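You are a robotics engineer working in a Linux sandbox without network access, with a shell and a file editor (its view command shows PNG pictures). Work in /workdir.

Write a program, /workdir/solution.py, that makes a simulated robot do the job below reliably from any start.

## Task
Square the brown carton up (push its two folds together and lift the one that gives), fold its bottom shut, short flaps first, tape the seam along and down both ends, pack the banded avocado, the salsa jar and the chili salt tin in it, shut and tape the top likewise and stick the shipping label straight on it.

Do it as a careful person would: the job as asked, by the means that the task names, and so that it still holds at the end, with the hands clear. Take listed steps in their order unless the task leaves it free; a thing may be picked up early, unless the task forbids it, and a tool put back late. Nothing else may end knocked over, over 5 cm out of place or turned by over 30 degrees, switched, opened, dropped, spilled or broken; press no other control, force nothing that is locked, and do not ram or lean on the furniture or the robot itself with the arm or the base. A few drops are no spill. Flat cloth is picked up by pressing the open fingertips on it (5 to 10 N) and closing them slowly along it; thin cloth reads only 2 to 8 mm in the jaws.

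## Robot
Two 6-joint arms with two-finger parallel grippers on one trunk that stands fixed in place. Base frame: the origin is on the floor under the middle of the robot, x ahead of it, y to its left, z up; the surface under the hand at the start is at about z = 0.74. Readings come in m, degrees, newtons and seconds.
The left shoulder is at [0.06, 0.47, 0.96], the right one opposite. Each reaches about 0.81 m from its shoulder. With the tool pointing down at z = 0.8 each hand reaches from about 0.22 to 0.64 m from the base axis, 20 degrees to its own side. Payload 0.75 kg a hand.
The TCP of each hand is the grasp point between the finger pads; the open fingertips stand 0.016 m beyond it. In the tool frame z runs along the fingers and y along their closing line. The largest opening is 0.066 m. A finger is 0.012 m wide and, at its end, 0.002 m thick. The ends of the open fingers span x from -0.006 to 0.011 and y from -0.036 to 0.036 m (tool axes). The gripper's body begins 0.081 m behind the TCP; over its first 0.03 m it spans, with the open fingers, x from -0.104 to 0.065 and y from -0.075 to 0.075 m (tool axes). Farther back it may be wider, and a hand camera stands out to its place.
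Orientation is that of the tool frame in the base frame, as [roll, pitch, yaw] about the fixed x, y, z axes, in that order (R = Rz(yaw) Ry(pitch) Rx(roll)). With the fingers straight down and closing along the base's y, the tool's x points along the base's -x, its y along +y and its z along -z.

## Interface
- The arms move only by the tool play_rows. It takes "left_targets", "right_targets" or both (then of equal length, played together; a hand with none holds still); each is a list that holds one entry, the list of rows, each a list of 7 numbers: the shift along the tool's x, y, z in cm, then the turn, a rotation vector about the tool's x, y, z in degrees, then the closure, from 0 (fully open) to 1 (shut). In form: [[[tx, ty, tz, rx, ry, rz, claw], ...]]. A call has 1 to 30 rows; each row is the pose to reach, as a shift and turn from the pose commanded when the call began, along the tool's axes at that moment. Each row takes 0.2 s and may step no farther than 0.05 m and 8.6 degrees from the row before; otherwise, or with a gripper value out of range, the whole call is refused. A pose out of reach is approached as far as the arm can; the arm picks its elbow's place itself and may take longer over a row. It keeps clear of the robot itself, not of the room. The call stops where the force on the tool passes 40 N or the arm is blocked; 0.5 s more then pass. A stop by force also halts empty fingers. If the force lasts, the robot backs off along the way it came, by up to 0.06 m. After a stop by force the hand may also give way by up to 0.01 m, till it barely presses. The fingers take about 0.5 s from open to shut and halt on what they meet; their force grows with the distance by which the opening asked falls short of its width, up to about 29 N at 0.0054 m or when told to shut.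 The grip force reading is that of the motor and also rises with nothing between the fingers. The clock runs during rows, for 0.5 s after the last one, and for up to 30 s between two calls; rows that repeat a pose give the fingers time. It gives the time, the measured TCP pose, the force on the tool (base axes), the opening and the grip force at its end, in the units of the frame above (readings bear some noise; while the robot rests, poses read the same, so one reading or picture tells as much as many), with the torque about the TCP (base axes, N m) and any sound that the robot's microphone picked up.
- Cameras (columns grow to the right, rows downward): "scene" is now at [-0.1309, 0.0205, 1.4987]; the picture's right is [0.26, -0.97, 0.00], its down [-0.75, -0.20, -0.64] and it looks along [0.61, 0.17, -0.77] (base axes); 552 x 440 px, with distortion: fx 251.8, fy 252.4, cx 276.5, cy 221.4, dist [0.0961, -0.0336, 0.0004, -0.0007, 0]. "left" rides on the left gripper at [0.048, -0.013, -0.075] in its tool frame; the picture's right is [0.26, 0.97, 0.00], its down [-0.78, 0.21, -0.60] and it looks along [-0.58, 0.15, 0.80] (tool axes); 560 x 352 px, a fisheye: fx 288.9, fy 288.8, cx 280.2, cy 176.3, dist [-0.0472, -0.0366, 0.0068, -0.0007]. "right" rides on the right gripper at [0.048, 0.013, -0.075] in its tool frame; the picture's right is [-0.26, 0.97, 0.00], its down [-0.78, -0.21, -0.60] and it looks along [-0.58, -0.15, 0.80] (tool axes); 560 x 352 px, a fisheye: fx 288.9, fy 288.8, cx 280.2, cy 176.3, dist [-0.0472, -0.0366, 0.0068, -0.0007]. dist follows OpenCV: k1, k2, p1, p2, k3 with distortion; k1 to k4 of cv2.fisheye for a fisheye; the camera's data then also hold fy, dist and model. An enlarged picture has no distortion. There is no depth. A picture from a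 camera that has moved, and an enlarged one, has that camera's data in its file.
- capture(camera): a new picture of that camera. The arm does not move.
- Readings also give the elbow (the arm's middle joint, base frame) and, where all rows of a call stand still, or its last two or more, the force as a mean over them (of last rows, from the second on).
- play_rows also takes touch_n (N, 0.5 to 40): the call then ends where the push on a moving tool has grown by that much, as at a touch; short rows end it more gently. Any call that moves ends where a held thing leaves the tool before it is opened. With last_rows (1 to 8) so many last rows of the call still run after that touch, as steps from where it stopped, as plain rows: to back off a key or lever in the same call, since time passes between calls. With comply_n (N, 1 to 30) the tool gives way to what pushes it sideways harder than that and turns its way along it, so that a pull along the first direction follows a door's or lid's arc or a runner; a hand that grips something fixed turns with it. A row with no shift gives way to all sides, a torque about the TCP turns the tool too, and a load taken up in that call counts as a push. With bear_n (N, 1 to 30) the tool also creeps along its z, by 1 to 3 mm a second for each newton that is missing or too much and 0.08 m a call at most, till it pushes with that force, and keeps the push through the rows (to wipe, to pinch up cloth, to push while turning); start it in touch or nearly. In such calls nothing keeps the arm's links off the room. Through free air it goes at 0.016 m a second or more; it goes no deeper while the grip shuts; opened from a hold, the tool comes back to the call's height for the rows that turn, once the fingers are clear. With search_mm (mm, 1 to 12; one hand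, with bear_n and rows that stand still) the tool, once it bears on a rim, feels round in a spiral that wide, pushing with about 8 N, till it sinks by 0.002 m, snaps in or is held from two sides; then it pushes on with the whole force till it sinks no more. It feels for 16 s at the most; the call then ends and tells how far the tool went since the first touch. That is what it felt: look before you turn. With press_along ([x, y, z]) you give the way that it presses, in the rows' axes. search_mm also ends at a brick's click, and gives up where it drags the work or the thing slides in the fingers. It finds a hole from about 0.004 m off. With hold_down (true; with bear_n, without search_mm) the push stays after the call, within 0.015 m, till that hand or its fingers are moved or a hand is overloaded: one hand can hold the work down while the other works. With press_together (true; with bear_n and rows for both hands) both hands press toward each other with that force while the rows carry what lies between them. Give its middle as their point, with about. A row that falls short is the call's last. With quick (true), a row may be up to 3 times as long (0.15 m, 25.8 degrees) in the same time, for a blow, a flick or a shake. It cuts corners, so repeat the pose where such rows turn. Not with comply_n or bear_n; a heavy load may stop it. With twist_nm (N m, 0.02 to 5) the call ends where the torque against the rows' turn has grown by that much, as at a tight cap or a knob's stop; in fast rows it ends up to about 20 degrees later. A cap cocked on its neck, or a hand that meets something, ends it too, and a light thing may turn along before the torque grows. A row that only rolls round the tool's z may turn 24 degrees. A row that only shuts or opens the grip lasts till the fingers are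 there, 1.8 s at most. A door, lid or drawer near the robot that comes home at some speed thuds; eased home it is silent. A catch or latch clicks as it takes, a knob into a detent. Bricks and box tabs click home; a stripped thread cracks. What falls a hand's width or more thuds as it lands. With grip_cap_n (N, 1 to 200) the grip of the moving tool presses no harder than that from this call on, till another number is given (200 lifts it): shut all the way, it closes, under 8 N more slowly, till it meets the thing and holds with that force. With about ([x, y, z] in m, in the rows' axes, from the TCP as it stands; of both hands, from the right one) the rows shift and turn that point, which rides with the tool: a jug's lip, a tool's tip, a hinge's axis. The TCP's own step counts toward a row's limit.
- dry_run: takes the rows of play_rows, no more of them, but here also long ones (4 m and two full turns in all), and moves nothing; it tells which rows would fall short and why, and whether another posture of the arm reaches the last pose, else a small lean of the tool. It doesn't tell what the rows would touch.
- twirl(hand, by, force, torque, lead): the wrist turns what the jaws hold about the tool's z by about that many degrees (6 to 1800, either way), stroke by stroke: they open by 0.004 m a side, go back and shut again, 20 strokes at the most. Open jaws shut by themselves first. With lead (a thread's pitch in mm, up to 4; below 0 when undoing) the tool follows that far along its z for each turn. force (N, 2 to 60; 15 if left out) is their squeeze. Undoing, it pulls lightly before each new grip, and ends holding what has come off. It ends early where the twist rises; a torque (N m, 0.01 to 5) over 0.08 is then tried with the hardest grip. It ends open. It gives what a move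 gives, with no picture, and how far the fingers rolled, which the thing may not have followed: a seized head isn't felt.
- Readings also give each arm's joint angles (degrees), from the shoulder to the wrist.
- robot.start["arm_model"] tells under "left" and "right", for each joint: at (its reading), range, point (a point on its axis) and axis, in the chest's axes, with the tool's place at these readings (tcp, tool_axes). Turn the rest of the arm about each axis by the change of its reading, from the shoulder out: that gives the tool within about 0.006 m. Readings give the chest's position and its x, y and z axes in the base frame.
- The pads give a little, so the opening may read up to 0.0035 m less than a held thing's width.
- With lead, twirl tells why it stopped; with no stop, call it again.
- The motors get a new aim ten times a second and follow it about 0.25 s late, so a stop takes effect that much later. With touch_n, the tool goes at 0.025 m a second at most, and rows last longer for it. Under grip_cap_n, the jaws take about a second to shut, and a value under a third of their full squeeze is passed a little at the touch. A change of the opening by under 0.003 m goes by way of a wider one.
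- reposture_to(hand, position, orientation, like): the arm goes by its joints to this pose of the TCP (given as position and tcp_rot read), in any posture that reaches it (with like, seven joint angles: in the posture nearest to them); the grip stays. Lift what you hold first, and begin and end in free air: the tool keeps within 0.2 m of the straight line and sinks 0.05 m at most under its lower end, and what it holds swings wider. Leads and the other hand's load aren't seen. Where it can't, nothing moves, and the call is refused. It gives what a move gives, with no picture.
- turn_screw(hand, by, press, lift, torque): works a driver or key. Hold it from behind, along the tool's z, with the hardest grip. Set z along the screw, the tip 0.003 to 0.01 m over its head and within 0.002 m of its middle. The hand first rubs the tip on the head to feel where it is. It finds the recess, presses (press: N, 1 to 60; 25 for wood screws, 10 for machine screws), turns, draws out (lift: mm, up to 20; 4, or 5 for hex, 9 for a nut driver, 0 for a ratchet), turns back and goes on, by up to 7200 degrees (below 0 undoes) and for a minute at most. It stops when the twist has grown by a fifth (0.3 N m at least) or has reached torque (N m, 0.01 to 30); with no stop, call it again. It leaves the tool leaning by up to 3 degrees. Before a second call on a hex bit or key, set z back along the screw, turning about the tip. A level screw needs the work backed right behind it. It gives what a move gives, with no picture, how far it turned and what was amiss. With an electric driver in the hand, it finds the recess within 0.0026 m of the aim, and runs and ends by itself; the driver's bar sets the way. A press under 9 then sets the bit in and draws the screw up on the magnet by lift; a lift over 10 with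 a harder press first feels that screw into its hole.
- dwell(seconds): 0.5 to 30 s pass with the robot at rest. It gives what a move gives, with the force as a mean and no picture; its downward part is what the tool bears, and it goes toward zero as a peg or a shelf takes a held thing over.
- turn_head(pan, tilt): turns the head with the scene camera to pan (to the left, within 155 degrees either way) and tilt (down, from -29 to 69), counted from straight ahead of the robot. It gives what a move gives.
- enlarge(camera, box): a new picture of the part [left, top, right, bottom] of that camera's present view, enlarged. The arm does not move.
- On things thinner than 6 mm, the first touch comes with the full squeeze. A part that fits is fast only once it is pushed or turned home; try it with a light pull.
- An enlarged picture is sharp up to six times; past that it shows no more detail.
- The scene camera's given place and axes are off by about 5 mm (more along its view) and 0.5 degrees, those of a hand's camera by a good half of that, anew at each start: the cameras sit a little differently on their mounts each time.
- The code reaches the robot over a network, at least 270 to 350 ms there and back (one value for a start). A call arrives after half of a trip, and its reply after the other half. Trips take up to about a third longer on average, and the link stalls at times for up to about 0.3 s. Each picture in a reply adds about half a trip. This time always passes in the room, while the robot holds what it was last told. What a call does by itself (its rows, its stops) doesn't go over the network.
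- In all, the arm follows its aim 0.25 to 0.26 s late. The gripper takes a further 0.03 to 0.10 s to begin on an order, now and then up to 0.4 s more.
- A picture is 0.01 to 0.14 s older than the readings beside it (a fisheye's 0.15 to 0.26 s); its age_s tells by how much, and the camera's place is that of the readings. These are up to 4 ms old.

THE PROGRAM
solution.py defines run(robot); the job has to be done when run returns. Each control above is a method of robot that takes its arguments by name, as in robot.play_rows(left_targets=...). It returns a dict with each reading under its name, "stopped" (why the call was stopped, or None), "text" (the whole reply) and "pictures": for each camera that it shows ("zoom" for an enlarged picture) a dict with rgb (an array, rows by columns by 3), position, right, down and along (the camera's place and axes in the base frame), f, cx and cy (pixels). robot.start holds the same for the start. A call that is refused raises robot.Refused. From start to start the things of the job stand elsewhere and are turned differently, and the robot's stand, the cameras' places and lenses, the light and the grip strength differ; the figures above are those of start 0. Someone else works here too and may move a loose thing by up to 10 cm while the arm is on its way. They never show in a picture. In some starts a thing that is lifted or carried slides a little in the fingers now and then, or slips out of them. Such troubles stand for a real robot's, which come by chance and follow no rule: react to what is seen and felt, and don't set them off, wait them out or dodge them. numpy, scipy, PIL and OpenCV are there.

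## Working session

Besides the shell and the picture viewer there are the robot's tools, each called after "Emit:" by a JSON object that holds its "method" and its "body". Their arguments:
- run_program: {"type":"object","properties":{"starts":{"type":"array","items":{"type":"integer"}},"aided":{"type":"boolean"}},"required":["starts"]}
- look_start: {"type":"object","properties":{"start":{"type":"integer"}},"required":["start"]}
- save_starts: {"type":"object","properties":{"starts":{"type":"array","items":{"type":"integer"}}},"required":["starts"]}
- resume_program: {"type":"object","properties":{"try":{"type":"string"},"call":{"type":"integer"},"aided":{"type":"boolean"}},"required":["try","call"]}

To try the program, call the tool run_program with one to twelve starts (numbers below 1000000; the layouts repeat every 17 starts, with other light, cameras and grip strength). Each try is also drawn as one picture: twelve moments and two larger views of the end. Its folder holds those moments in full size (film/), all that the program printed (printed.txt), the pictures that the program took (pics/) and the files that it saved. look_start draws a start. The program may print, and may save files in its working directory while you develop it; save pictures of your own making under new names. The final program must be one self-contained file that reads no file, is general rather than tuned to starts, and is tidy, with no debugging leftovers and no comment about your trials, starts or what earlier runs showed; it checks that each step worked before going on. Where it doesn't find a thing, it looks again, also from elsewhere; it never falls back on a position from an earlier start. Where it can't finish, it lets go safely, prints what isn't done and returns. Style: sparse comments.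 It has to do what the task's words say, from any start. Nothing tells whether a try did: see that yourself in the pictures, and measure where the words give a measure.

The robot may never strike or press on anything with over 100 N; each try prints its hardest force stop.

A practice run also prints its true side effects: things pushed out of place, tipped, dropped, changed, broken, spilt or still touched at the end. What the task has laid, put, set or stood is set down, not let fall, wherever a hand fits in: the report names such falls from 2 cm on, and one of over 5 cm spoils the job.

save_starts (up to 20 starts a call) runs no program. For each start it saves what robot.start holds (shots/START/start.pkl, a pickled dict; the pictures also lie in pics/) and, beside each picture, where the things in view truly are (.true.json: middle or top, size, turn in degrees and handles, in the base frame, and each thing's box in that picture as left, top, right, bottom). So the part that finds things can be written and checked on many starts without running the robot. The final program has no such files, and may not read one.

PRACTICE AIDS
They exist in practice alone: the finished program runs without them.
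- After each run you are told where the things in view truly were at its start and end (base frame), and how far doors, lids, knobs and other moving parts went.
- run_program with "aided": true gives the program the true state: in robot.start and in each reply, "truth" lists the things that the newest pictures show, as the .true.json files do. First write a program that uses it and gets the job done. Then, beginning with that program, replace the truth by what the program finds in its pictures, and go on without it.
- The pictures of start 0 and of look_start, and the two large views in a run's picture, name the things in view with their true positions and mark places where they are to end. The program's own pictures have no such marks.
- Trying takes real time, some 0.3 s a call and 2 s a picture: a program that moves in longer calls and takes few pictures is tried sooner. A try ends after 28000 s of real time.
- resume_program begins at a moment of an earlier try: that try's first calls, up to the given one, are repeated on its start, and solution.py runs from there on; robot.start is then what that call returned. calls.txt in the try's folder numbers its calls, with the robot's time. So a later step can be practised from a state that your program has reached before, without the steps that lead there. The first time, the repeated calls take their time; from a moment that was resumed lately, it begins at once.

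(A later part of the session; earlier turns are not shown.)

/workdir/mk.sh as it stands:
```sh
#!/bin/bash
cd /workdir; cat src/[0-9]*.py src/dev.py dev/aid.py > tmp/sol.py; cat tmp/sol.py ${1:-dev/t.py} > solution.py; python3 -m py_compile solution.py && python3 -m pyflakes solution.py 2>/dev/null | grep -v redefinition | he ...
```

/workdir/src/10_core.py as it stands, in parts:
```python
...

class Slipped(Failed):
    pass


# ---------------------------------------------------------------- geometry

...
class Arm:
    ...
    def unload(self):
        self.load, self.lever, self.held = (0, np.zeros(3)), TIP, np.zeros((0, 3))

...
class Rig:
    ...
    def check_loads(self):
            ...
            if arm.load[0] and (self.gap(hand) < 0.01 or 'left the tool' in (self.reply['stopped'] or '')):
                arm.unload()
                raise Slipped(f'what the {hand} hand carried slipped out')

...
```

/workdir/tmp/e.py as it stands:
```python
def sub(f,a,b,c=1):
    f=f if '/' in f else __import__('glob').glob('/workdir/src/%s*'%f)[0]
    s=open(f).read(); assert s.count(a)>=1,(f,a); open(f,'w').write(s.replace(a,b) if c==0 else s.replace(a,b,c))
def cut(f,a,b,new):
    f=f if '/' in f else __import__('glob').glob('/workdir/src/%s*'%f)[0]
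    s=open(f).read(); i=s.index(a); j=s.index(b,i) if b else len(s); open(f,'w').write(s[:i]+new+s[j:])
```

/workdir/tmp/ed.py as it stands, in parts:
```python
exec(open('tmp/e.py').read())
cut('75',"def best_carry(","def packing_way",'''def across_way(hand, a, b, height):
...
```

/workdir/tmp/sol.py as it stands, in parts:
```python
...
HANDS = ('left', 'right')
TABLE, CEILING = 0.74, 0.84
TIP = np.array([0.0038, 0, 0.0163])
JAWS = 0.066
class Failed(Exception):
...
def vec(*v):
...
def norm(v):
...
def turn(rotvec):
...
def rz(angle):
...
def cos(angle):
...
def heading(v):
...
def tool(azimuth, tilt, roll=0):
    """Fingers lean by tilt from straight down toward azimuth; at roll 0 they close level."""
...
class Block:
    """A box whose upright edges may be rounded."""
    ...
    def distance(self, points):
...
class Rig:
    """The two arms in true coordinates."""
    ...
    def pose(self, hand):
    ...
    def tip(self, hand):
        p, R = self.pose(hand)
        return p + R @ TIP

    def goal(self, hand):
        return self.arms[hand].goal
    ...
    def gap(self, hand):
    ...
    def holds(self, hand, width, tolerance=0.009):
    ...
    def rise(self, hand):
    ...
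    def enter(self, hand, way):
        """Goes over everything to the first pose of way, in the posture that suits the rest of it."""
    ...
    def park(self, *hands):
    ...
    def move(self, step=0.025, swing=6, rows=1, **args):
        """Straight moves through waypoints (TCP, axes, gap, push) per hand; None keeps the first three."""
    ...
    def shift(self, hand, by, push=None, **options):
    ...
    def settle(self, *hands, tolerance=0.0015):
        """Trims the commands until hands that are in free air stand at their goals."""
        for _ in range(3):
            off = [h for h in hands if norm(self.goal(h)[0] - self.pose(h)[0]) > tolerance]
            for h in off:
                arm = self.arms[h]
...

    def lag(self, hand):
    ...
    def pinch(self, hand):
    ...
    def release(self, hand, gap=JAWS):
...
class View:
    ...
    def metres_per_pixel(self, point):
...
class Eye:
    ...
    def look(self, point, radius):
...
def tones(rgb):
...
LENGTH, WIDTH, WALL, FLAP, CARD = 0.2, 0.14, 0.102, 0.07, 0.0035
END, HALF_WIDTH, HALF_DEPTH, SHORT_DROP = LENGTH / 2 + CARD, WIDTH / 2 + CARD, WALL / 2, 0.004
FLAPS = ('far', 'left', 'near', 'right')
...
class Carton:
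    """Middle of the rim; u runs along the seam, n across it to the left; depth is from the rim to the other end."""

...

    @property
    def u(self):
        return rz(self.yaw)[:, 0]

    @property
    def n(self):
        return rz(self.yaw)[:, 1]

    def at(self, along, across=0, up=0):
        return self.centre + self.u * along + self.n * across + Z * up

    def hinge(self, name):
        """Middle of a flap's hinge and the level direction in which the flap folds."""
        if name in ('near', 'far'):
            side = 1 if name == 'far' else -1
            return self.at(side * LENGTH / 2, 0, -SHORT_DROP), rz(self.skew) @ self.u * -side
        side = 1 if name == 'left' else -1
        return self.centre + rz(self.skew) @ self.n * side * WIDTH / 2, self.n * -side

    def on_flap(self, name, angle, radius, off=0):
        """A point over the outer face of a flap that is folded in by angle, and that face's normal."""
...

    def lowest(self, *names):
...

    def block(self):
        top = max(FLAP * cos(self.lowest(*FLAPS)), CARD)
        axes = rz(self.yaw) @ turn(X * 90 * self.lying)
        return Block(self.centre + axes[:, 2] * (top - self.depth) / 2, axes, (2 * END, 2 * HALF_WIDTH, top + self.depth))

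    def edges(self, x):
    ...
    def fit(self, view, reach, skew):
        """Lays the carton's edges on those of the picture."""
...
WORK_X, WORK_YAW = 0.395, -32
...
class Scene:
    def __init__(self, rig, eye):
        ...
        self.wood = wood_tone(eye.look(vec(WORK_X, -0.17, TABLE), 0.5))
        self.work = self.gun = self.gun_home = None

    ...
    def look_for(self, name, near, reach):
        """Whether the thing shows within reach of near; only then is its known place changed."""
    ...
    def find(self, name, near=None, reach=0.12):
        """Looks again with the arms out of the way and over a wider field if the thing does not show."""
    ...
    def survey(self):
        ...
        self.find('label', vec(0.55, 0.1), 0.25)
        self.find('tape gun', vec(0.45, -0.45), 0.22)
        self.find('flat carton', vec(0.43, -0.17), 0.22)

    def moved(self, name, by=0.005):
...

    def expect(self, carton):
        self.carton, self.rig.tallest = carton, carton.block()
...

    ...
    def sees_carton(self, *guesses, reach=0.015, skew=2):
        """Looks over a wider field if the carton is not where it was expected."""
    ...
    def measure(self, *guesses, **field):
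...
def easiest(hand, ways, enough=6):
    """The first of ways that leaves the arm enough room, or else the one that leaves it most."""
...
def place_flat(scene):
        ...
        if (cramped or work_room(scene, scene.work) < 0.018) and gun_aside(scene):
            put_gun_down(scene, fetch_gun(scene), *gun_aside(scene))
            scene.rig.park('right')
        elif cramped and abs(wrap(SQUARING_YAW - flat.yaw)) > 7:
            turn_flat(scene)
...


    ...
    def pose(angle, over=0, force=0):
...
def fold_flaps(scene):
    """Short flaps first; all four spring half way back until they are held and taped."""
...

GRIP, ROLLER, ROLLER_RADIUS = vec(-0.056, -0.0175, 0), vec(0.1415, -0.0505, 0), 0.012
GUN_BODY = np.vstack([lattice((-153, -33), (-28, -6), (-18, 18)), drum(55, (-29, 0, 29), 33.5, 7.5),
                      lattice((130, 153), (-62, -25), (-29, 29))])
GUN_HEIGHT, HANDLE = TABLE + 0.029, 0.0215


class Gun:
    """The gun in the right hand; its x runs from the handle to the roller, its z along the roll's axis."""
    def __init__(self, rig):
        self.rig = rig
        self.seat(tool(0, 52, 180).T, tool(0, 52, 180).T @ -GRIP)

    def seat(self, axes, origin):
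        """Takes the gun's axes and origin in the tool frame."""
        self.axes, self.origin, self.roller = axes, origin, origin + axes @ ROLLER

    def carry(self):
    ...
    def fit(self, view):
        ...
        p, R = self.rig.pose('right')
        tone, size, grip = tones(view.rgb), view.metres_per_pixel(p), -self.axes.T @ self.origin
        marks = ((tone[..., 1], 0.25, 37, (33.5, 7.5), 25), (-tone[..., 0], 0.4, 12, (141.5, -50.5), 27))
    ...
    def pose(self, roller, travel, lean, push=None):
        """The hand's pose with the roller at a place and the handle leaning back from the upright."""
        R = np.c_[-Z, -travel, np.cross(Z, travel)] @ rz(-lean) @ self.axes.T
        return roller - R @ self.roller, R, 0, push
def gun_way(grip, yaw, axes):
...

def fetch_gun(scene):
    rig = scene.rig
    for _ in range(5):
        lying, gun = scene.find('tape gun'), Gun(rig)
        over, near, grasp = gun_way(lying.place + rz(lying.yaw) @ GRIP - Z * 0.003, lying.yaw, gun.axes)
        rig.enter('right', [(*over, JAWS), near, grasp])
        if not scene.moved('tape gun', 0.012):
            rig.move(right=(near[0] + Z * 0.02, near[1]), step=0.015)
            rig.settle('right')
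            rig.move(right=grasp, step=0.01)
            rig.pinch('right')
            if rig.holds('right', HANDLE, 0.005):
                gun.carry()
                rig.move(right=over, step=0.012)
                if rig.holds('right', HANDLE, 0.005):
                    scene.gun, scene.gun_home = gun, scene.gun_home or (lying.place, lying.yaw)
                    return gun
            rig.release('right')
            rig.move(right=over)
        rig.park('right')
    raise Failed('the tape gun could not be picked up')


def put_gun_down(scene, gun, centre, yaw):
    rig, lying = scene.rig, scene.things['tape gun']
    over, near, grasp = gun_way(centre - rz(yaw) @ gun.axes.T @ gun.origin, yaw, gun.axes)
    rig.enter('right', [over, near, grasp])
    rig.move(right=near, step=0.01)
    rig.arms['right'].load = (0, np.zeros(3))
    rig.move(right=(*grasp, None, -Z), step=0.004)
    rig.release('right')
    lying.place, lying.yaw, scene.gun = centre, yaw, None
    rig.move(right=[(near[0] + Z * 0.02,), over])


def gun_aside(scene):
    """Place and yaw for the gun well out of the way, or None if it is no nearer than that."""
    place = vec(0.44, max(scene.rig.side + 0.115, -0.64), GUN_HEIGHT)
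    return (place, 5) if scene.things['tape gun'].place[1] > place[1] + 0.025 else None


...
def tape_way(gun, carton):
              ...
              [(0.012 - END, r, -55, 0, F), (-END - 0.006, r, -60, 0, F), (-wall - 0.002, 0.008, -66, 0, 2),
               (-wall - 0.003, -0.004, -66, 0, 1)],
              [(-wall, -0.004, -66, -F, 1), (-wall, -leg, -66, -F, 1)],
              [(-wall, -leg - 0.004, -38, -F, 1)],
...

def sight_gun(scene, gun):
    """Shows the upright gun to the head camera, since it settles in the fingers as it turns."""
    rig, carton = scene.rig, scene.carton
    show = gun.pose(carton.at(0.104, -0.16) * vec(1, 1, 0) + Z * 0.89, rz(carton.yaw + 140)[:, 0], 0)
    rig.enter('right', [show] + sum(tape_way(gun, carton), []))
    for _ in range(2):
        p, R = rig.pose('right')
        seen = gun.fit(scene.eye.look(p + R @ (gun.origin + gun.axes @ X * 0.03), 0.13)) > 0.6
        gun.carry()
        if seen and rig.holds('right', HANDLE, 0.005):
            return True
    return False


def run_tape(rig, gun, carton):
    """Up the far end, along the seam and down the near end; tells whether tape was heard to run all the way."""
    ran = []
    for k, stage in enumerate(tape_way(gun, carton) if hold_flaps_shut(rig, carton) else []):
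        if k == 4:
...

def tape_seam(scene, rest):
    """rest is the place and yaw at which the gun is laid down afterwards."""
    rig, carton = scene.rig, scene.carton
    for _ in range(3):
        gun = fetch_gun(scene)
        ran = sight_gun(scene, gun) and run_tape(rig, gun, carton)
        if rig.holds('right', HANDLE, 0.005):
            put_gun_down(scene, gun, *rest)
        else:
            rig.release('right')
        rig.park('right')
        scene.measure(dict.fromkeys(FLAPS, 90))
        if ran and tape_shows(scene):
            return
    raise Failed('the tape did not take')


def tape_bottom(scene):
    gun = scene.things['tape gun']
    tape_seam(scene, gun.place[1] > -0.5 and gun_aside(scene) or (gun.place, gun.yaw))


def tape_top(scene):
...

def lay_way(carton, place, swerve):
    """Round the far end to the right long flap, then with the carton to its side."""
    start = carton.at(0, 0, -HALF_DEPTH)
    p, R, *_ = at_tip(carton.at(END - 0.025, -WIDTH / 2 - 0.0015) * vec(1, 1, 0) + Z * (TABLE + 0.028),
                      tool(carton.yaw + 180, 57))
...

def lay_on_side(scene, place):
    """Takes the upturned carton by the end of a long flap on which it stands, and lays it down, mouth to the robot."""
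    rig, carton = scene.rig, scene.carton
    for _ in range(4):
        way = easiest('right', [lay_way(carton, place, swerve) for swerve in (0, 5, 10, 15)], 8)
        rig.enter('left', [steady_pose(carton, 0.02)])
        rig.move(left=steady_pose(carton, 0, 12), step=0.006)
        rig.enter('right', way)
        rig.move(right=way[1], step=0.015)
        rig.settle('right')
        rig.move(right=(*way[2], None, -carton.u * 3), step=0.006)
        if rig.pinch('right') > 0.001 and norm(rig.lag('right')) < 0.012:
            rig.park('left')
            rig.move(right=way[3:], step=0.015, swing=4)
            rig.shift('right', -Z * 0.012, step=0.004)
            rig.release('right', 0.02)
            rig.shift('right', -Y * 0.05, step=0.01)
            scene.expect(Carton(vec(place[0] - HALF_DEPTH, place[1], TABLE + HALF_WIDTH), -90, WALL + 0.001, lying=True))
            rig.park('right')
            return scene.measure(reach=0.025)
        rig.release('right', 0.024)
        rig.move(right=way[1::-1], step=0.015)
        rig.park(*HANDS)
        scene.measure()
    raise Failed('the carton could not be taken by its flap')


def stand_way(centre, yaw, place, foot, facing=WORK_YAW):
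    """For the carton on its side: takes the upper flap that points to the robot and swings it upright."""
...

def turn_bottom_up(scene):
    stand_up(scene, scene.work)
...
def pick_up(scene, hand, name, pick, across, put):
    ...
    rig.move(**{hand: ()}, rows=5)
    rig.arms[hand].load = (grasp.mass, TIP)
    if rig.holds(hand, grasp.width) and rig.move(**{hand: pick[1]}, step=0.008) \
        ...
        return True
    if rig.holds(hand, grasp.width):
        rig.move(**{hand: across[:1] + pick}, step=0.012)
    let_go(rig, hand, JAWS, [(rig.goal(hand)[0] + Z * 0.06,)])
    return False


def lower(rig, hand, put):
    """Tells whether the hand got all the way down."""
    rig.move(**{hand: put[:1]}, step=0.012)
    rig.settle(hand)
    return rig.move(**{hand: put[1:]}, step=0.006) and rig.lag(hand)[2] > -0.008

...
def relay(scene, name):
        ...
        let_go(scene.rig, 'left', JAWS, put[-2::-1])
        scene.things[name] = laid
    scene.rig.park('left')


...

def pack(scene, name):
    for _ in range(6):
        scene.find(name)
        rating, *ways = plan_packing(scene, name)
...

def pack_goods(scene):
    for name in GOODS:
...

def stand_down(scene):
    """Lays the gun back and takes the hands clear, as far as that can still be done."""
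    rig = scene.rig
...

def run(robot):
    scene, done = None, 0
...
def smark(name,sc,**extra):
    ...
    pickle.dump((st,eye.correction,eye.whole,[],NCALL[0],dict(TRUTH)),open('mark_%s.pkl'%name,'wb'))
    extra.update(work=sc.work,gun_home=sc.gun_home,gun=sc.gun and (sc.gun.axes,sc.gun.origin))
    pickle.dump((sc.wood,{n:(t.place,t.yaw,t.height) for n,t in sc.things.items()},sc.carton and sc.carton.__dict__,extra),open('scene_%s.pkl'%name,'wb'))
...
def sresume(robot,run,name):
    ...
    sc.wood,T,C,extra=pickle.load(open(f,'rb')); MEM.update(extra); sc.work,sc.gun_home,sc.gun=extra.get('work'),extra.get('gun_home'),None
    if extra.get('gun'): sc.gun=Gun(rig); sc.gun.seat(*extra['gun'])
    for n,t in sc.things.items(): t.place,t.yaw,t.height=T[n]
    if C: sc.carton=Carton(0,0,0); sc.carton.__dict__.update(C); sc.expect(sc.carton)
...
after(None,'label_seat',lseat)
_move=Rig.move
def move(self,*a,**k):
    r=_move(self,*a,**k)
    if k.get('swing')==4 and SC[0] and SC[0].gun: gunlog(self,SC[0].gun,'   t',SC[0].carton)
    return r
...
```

```bash
cd /workdir && python3 - <<'E'
exec(open('tmp/e.py').read())
# ---- core
sub('10','''class Slipped(Failed):
    pass
''','''class Slipped(Failed):
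    def __init__(self, hand, place):
        super().__init__(f'what the {hand} hand carried slipped out')
        self.hand, self.place = hand, place
''')
sub('10','''                arm.unload()
                raise Slipped(f'what the {hand} hand carried slipped out')''','''                p, R = self.pose(hand)
                place = p + R @ arm.load[1]
                arm.unload()
                raise Slipped(hand, place)''')
sub('10','''        self.load, self.lever, self.held = (0, np.zeros(3)), TIP, np.zeros((0, 3))''','''        self.load, self.lever, self.held, self.put_back = (0, np.zeros(3)), TIP, np.zeros((0, 3)), None''')
sub('50',"self.work = self.gun = self.gun_home = None","self.work, self.gun_home, self.gun_higher = None, None, 0")
sub('50',"""        self.find('tape gun', vec(0.45, -0.45), 0.22)
""","""        gun = self.find('tape gun', vec(0.45, -0.45), 0.22)
        self.gun_home = gun.place, gun.yaw
""")
sub('50','''    def expect(self, carton):''','''    def lost(self, name, slip):
        """Takes the hands away after a slip; the thing is then expected under the place where it fell."""
        self.rig.release(slip.hand)
        self.rig.shift(slip.hand, Z * 0.03, step=0.012, grip_cap_n=200)
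        self.rig.park(*HANDS)
        self.things[name].place = vec(*slip.place[:2], self.things[name].height)

    def expect(self, carton):''')
# ---- gun
cut('65','def fetch_gun','def gun_aside','''def fetch_gun(scene):
    rig = scene.rig
    for _ in range(5):
        lying, gun = scene.find('tape gun'), Gun(rig)
        over, near, grasp = gun_way(lying.place + rz(lying.yaw) @ GRIP + Z * scene.gun_higher, lying.yaw, gun.axes)
        rig.enter('right', [(*over, JAWS), near, grasp])
        if not scene.moved('tape gun', 0.012):
            rig.move(right=(near[0] + Z * 0.02, near[1]), step=0.015)
            rig.settle('right')
            rig.move(right=grasp, step=0.01)
            rig.pinch('right')
            if rig.holds('right', HANDLE, 0.005):
                gun.carry()
                rig.arms['right'].put_back = lambda: put_gun_down(scene, gun, lying.place, lying.yaw)
                rig.move(right=over, step=0.012)
                return gun
            rig.release('right')
            rig.move(right=over)
        rig.park('right')
    raise Failed('the tape gun could not be picked up')


def put_gun_down(scene, gun, centre, yaw):
    rig, lying = scene.rig, scene.things['tape gun']
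    over, near, grasp = gun_way(centre + rz(yaw) @ np.maximum(gun.grip, vec(-1, -1, -0.002)), yaw, gun.axes)
    rig.enter('right', [over, near, grasp])
    rig.move(right=near, step=0.01)
    rig.arms['right'].unload()
    rig.move(right=(*grasp, None, -Z), step=0.004)
    rig.release('right')
    lying.place, lying.yaw = centre, yaw
    rig.move(right=[(near[0] + Z * 0.02,), over])
    rig.park('right')


def move_gun(scene, centre, yaw):
    for _ in range(4):
        try:
            return put_gun_down(scene, fetch_gun(scene), centre, yaw)
        except Slipped as slip:
            scene.lost('tape gun', slip)
    raise Failed('the tape gun keeps slipping out')


''')
sub('65',"GRIP, ROLLER, ROLLER_RADIUS = vec(-0.056, -0.0175, 0)","GRIP, ROLLER, ROLLER_RADIUS = vec(-0.056, -0.0175, 0.001)")
sub('65',"self.seat(tool(0, 52, 180).T, tool(0, 52, 180).T @ -GRIP)","self.seat(tool(0, 52, 180).T, tool(0, 52, 180).T @ (Z * 0.004 - GRIP))")
sub('65',"self.axes, self.origin, self.roller = axes, origin, origin + axes @ ROLLER","self.axes, self.origin, self.roller, self.grip = axes, origin, origin + axes @ ROLLER, -axes.T @ origin")
sub('65',"tone, size, grip = tones(view.rgb), view.metres_per_pixel(p), -self.axes.T @ self.origin","tone, size, grip = tones(view.rgb), view.metres_per_pixel(p), self.grip")
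sub('65','''        R = np.c_[-Z, -travel, np.cross(Z, travel)] @ rz(-lean) @ self.axes.T''','''        R = turn(-travel * CANT) @ np.c_[-Z, -travel, np.cross(Z, travel)] @ rz(-lean) @ self.axes.T''')
sub('65','GUN_HEIGHT, HANDLE = TABLE + 0.029, 0.0215','''GUN_HEIGHT, HANDLE = TABLE + 0.029, 0.0215
CANT = 1.5  # degrees by which the gun leans, so that pressing it down wedges its handle against the gripper''')
sub('65','''               (-wall - 0.003, -0.004, -66, 0, 1)],
              [(-wall, -0.004, -66, -F, 1),''','''               (-wall - 0.003, -0.005, -66, 0, 1)],
              [(-wall, -0.009, -66, -F, 1),''')
cut('65','def sight_gun','def run_tape','''def sight_gun(scene, gun):
    """Shows the upright gun to the head camera, since it settles in the fingers; tells whether it sits well."""
    rig, carton = scene.rig, scene.carton
    show = gun.pose(carton.at(0.104, -0.16) * vec(1, 1, 0) + Z * 0.89, rz(carton.yaw + 140)[:, 0], 0)
    rig.enter('right', [show] + sum(tape_way(gun, carton), []))
    for _ in range(2):
        p, R = rig.pose('right')
        seen = gun.fit(scene.eye.look(p + R @ (gun.origin + gun.axes @ X * 0.03), 0.13)) > 0.6
        gun.carry()
        if seen and gun.grip[2] < -0.012:
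            scene.gun_higher = min(0.008, scene.gun_higher + 0.005)
            return False
        if seen:
            return rig.holds('right', HANDLE, 0.005)
    return False


''')
cut('65','def tape_seam','def tape_bottom','''def tape_seam(scene, rest):
    """rest is the place and yaw at which the gun is laid down afterwards."""
    for _ in range(5):
        fold_flaps(scene)
        ran = astray = False
        try:
            gun = fetch_gun(scene)
            ran = sight_gun(scene, gun) and run_tape(scene.rig, gun, scene.carton)
            put_gun_down(scene, gun, *rest)
        except Slipped as slip:
            scene.lost('tape gun', slip)
            astray = True
        scene.measure(dict.fromkeys(FLAPS, 90))
        if ran and tape_shows(scene):
            try:
                return astray and move_gun(scene, *rest)
            except Failed as trouble:
                return print(f'The tape gun stays where it fell, since {trouble}.')
    raise Failed('the tape did not take')


''')
sub('55','''            put_gun_down(scene, fetch_gun(scene), *gun_aside(scene))
            scene.rig.park('right')
''','''            move_gun(scene, *gun_aside(scene))
''')
# ---- carton
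sub('45','''    def block(self):
        top = max(FLAP * cos(self.lowest(*FLAPS)), CARD)
        axes = rz(self.yaw) @ turn(X * 90 * self.lying)
        return Block(self.centre + axes[:, 2] * (top - self.depth) / 2, axes, (2 * END, 2 * HALF_WIDTH, top + self.depth))
''','''    @property
    def axes(self):
        return rz(self.yaw) @ turn(X * 90 * self.lying)

    @property
    def middle(self):
        return self.centre - self.axes[:, 2] * HALF_DEPTH

    def placed(self, middle, yaw):
        """A copy in the same attitude, with the middle of its walls over another place."""
        other = copy.copy(self)
        other.yaw = yaw
        other.centre = self.centre + (middle - other.middle) * vec(1, 1, 0)
        return other

    def block(self):
        top = max(FLAP * cos(self.lowest(*FLAPS)), CARD)
        return Block(self.centre + self.axes[:, 2] * (top - self.depth) / 2, self.axes,
                     (2 * END, 2 * HALF_WIDTH, top + self.depth))
''')
sub('70','''def lay_way(carton''','''def carry_carton(scene, way, end, sink, **pace):
    """Carries the carton along way to rest as end; if it slips out it may have fallen back or on."""
    rig, start, (p0, R0) = scene.rig, scene.carton, scene.rig.goal('right')
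    guesses = [end]
    if rig.move(right=way, **pace):
        rig.shift('right', -Z * sink, step=0.004)
    else:
        p, R = rig.goal('right')
        guesses = [carton.placed(p + R @ R0.T @ (start.middle - p0), heading(R @ R0.T @ start.u)) for carton in (start, end)]
    rig.release('right', 0.02 if end.lying else 0.03)
    scene.expect(guesses[-1])
    if end.lying:
        rig.shift('right', scene.carton.u * 0.05, step=0.01)
    rig.park('right')
    seen = [carton for carton in guesses if scene.expect(carton) and scene.sees_carton(reach=0.025, skew=4)]
    if not seen:
        raise Failed('the carton was not found after it was set down')
    scene.expect(max(seen, key=lambda carton: carton.score))


def lay_way(carton''')
sub('70','''    start = carton.at(0, 0, -HALF_DEPTH)
''','''    start = carton.middle
''')
cut('70','def lay_on_side','def stand_way','''def lay_on_side(scene, place):
    """Takes the upturned carton by the end of a long flap on which it stands, and lays it down, mouth to the robot."""
    rig = scene.rig
    for _ in range(5):
        carton = scene.carton
        way = easiest('right', [lay_way(carton, place, swerve) for swerve in (0, 5, 10, 15)], 8)
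        rig.enter('left', [steady_pose(carton, 0.02)])
        rig.move(left=steady_pose(carton, 0, 12), step=0.006)
        rig.enter('right', way)
        rig.move(right=way[1], step=0.015)
        rig.settle('right')
        rig.move(right=(*way[2], None, -carton.u * 3), step=0.006)
        if rig.pinch('right') > 0.001 and norm(rig.lag('right')) < 0.012:
            rig.park('left')
            end = Carton(vec(place[0] - HALF_DEPTH, place[1], TABLE + HALF_WIDTH), -90, WALL + 0.001, lying=True)
            carry_carton(scene, way[3:], end, 0.012, step=0.015, swing=4)
        else:
            rig.release('right', 0.024)
            rig.move(right=way[1::-1], step=0.015)
            rig.park(*HANDS)
            scene.measure()
        if scene.carton.lying:
            return
    raise Failed('the carton could not be laid on its side')


''')
cut('70','    for _ in range(3):\n        carton = scene.carton\n        facing','def turn_bottom_up','''    for _ in range(4):
        carton = scene.carton
        facing = WORK_YAW - np.clip(0.3 * carton.skew, -4, 0)
        way = stand_way(carton.middle, carton.yaw, place, carton.depth - HALF_DEPTH, facing)
        p, R = way[0]
        rig.enter('right', [(p - carton.n * 0.065 - Z * 0.004, R, JAWS)] + way)
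        rig.move(right=(p - Z * 0.004,))
        rig.move(right=(p, R, 0), rows=5)
        rig.move(right=(), rows=2)
        if rig.gap('right') > 0.001:
            end = Carton(place + Z * (TABLE + carton.depth), facing, carton.depth)
            end.skew = carton.skew - 5 * (carton.depth > WALL + 0.01)
            carry_carton(scene, way[1:], end, 0.017)
        else:
            rig.release('right')
            rig.shift('right', -carton.n * 0.065)
            rig.park('right')
            scene.measure(reach=0.025, skew=4)
        if not scene.carton.lying:
            return
    raise Failed('the carton could not be stood up')


''')
# ---- goods
cut('75','''    rig.arms[hand].load = (grasp.mass, TIP)''','def lower(rig','''    if rig.holds(hand, grasp.width):
        rig.arms[hand].load = (grasp.mass, TIP)
        rig.arms[hand].put_back = lambda: rig.rise(hand) or rig.move(**{hand: across[:1] + pick}, step=0.012)
        if rig.move(**{hand: pick[1]}, step=0.008) and rig.move(**{hand: across}, step=0.02, swing=5):
            return True
        rig.arms[hand].put_back()
    let_go(rig, hand, JAWS, pick[-2::-1])
    return False


''')
cut('75','def pack(scene','def pack_goods','''def fell_in(scene, name):
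    """Whether a good that has slipped out lies in the carton."""
    scene.look_for(name, scene.things[name].place, 0.2)
    carton = scene.measure()
    return carton.block().distance(vec(*scene.things[name].place[:2], carton.middle[2])) < 0


def pack(scene, name):
    for _ in range(7):
        scene.find(name)
        rating, *ways = plan_packing(scene, name)
        try:
            if rating < 4:
                relay(scene, name)
            elif pick_up(scene, 'right', name, *ways):
                return lower_into_carton(scene, name)
        except Slipped as slip:
            scene.lost(name, slip)
            if fell_in(scene, name):
                return
        scene.rig.park(*HANDS)
    raise Failed(f'the {name} could not be packed')


''')
sub('75','''        pack(scene, name)
''','''        pack(scene, name)
        scene.things[name].place = None
''')
sub('75','''        scene.things[name] = laid
    scene.rig.park('left')
''','''        scene.things[name] = laid
''')
cut('90','def stand_down','def run(robot)','''def stand_down(rig):
    """Puts back what the hands still hold and takes them clear, as far as that can be done."""
    for hand, arm in rig.arms.items():
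        for action in (lambda: arm.put_back and arm.put_back(), lambda: rig.release(hand), lambda: rig.park(hand)):
            try:
                action()
            except (Failed, rig.robot.Refused) as trouble:
                print('While letting go:', trouble)


''')
sub('90','stand_down(scene)\n','stand_down(scene.rig)\n')
# ---- dev
sub('src/dev.py',"gun=sc.gun and (sc.gun.axes,sc.gun.origin))","gun=None)")
sub('src/dev.py',"    if extra.get('gun'): sc.gun=Gun(rig); sc.gun.seat(*extra['gun'])\n","    sc.gun_higher=0; sc.gun_home=sc.gun_home or T['tape gun'][:2]\n    for a in A.values(): a.put_back=None\n")
sub('dev/aid.py',"and SC[0] and SC[0].gun: gunlog(self,SC[0].gun,","and SC[0] and self.arms['right'].load[0]==.3: gunlog(self,MEM['g'],")
sub('dev/aid.py',"_move=Rig.move","after(None,'fetch_gun',lambda r,*a:MEM.update(g=r))\nafter(Scene,'lost',lambda r,sc,n,s:glog('SLIP',n))\n_move=Rig.move")
E
grep -n "scene.gun\b\|sc.gun\b" src/*.py dev/aid.py tmp/p2.py dry.py 2>/dev/null; ./mk.sh; cat dryall.sh; python3 - <<'E'
import os; os.environ['OFFLINE']='1'
exec(open('/workdir/tmp/sol.py').read())
g=Gun(None); k=Carton(vec(.4,-.17,.843),-32,.103)
p,R,*_=tape_pose(g,k,0,.012,0); G=R@g.axes
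print(G.T@np.c_[k.u,k.n,Z], g.grip)
E
```

```text
src/dev.py:35:    sc.wood,T,C,extra=pickle.load(open(f,'rb')); MEM.update(extra); sc.work,sc.gun_home,sc.gun=extra.get('work'),extra.get('gun_home'),None
dry.py:38:            if t.place is None or n=='flat carton' or n=='tape gun' and h=='right' and(sc.gun or 'gun' in w) or n in GOODS and any(x in w for x in('pick_up','lower','let_go','relay')) or n=='label' and 'label' in MEM['step']: continue
#!/bin/bash
cd /workdir; ./mk.sh; L=${@:-$(seq 0 16)}; echo $L | tr ' ' '\n' | xargs -P2 -n1 sh -c 'python3 dry.py $0 > tmp/dry_$0.txt 2>&1'; for i in $L; do cat tmp/dry_$i.txt; done | cut -c1-220 | sed 's/commands<//'
[[ 0.      0.0262 -0.9997]
 [ 1.      0.     -0.    ]
 [-0.     -0.9997 -0.0262]] [-0.056  -0.0175 -0.003 ]
```

```bash
cd /workdir && sed -i "s/and(sc.gun or 'gun' in w)/and(sc.rig.arms['right'].load[0]==.3 or 'gun' in w)/" dry.py && sed -i 's/scene.sees_carton(reach=0.025, skew=4)\]/scene.sees_carton(reach=0.022, skew=5)]/' src/70_flip.py && nproc && time ./dryall.sh 6 10 14 16 | grep -v "other 8\|other 12" | head -40
```

```text
2
6 | calls | 148 | 7s |   plan 10 (370,-179,750) 0 | FAILED tape_bottom Failed('the tape did not take')
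     fold_bottom left other 11 fold_long_flap<fold_first_long_flap<fold_flaps<fold_bottom
     tape_bottom right leaflet -49 fetch_gun<tape_seam<tape_bottom
10 | calls | 156 | 7s |   plan 10 (350,-270,750) -0.03 |   plan 10 (350,-270,750) -0.03 | FAILED tape_bottom Failed('the tape did not take')
     fold_bottom left other 11 fold_long_flap<fold_first_long_flap<fold_flaps<fold_bottom
     tape_bottom right leaflet -13 fetch_gun<tape_seam<tape_bottom
14 | calls | 55 | 7s |   plan -20 False 0 | FAILED square_up Failed('the tape gun keeps slipping out')
     square_up right leaflet -21 fetch_gun<move_gun<place_flat<square_up
16 | calls | 156 | 10s |   plan 7 (350,-270,750) -0.03 |   plan 7 (350,-270,750) -0.03 | FAILED tape_bottom Failed('the tape did not take')
     fold_bottom left other 11 fold_long_flap<fold_first_long_flap<fold_flaps<fold_bottom
real	0m17.511s
user	0m31.958s
sys	0m0.315s
```

```bash
cd /workdir && grep -n "gap\|holds\|pinch" dry.py | cut -c1-220
```

```text
19:            r[h+'_position']=p; r[h+'_tcp_rot']=Rotation.from_matrix(R).as_euler('xyz',degrees=True); r[h+'_joint angles']=np.insert(q,2,0); r[h+'_finger_gap']=max(arm.jaws,.003)
70:Scene.look_for=look_for; Carton.fit=kfit; Thing.search=search; wood_tone=lambda v:np.zeros(3); Rig.holds=lambda *a,**k:True; Eye.look=lambda *a:None
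```

```bash
cd /workdir && sed -i "s/r\[h+'_finger_gap'\]=max(arm.jaws,.003)/r[h+'_finger_gap']=max(arm.jaws,.003,.02*(arm.load[0]>0))/" dry.py && time ./dryall.sh | grep -v "other 8\|other 1[12]\|leaflet" | cut -c1-170| head -50
```

```text
0 | calls | 374 | 25s |   plan 8 (440,-110,750) -0.03 |   plan 8 (440,-110,750) -0.03
     fold_top left other 10 press_short_flaps<fold_first_long_flap<fold_flaps<fold_top
1 | calls | 360 | 22s |   plan -1 (370,-290,750) -0.03 |   plan 12 (380,-270,750) -0.03 |   plan 12 (380,-270,750) -0.03
     fold_bottom left other 10 press_short_flaps<fold_first_long_flap<fold_flaps<fold_bottom
     fold_top left other 10 press_short_flaps<fold_first_long_flap<fold_flaps<fold_top
2 | calls | 387 | 27s |   plan -1 (370,-190,750) -0.03 |   plan 12 (401,-112,750) 0
     fold_bottom left other 10 press_short_flaps<fold_first_long_flap<fold_flaps<fold_bottom
     fold_top left other 10 press_short_flaps<fold_first_long_flap<fold_flaps<fold_top
3 | calls | 377 | 20s |   plan 10 (390,-70,750) -0.03 |   plan 10 (390,-70,750) -0.03
     fold_top left other 10 press_short_flaps<fold_first_long_flap<fold_flaps<fold_top
4 | calls | 388 | 21s |   plan 10 (410,-240,750) 0.03 |   plan 10 (410,-240,750) 0.03
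5 | calls | 386 | 53s |   plan 4 (380,-250,750) -0.03 |   plan 4 (380,-250,750) -0.03 |   plan turn (380,-260,750) -80 |   plan 11 (380,-260,750) -0.03
     fold_top left other 9 press_short_flaps<fold_first_long_flap<fold_flaps<fold_top
6 | calls | 348 | 15s |   plan 10 (370,-179,750) 0
7 | calls | 357 | 22s |   plan 10 (350,-280,750) -0.03 |   plan 10 (350,-280,750) -0.03
     fold_top left other 10 press_short_flaps<fold_first_long_flap<fold_flaps<fold_top
8 | calls | 389 | 28s |   plan -4 (360,-250,750) 0.03 |   plan 9 (380,-270,750) -0.03 |   plan 9 (380,-270,750) -0.03
     fold_top left other 10 press_short_flaps<fold_first_long_flap<fold_flaps<fold_top
9 | calls | 351 | 20s |   plan -1 (360,-250,750) -0.03 |   plan 13 (391,-263,750) -0.03
     square_up right platform 2 fetch_gun<move_gun<place_flat<square_up
     fold_top left other 10 press_short_flaps<fold_first_long_flap<fold_flaps<fold_top
     tape_top right platform 4 put_gun_down<tape_seam<tape_top
10 | calls | 352 | 18s |   plan 10 (350,-270,750) -0.03 |   plan 10 (350,-270,750) -0.03
     fold_top left other 9 press_short_flaps<fold_first_long_flap<fold_flaps<fold_top
11 | calls | 376 | 21s |   plan 8 (370,-110,750) -0.03 |   plan 8 (370,-110,750) -0.03
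     fold_bottom left other 10 press_short_flaps<fold_first_long_flap<fold_flaps<fold_bottom
     tape_bottom right platform -2 fetch_gun<tape_seam<tape_bottom
     fold_top left other 9 press_short_flaps<fold_first_long_flap<fold_flaps<fold_top
     tape_top right platform 0 put_gun_down<tape_seam<tape_top
12 | calls | 374 | 26s |   plan -4 (410,-220,750) -0.03 |   plan 10 (380,-270,750) -0.03 |   plan 10 (380,-270,750) -0.03
     fold_bottom left other 10 press_short_flaps<fold_first_long_flap<fold_flaps<fold_bottom
     fold_top left other 10 press_short_flaps<fold_first_long_flap<fold_flaps<fold_top
13 | calls | 404 | 27s |   plan -1 (400,-270,750) -0.03 |   plan 9 (440,-220,750) 0 |   plan 9 (440,-220,750) 0
14 | calls | 440 | 45s |   plan -20 False 0 |   plan -20 False 0 |   plan turn (410,-40,750) 7 |   plan turn (410,-40,750) -36 |   plan turn (410,-40,750) -80 |   plan 10
     fold_bottom left other 10 press_short_flaps<fold_first_long_flap<fold_flaps<fold_bottom
15 | calls | 372 | 25s |   plan -3 (350,-230,750) -0.03 |   plan 13 (370,-270,750) -0.03 |   plan 13 (370,-270,750) -0.03
     fold_bottom left other 10 press_short_flaps<fold_first_long_flap<fold_flaps<fold_bottom
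     fold_top left other 10 press_short_flaps<fold_first_long_flap<fold_flaps<fold_top
16 | calls | 382 | 18s |   plan 7 (350,-270,750) -0.03 |   plan 7 (350,-270,750) -0.03
     fold_top left other 10 press_short_flaps<fold_first_long_flap<fold_flaps<fold_top
real	3m47.054s
user	7m19.564s
sys	0m2.346s
```

```bash
cd /workdir; rm -rf tmp/src_bak_082; cp -r src tmp/src_bak_082; ./mk.sh
```

```text
(no output)
```

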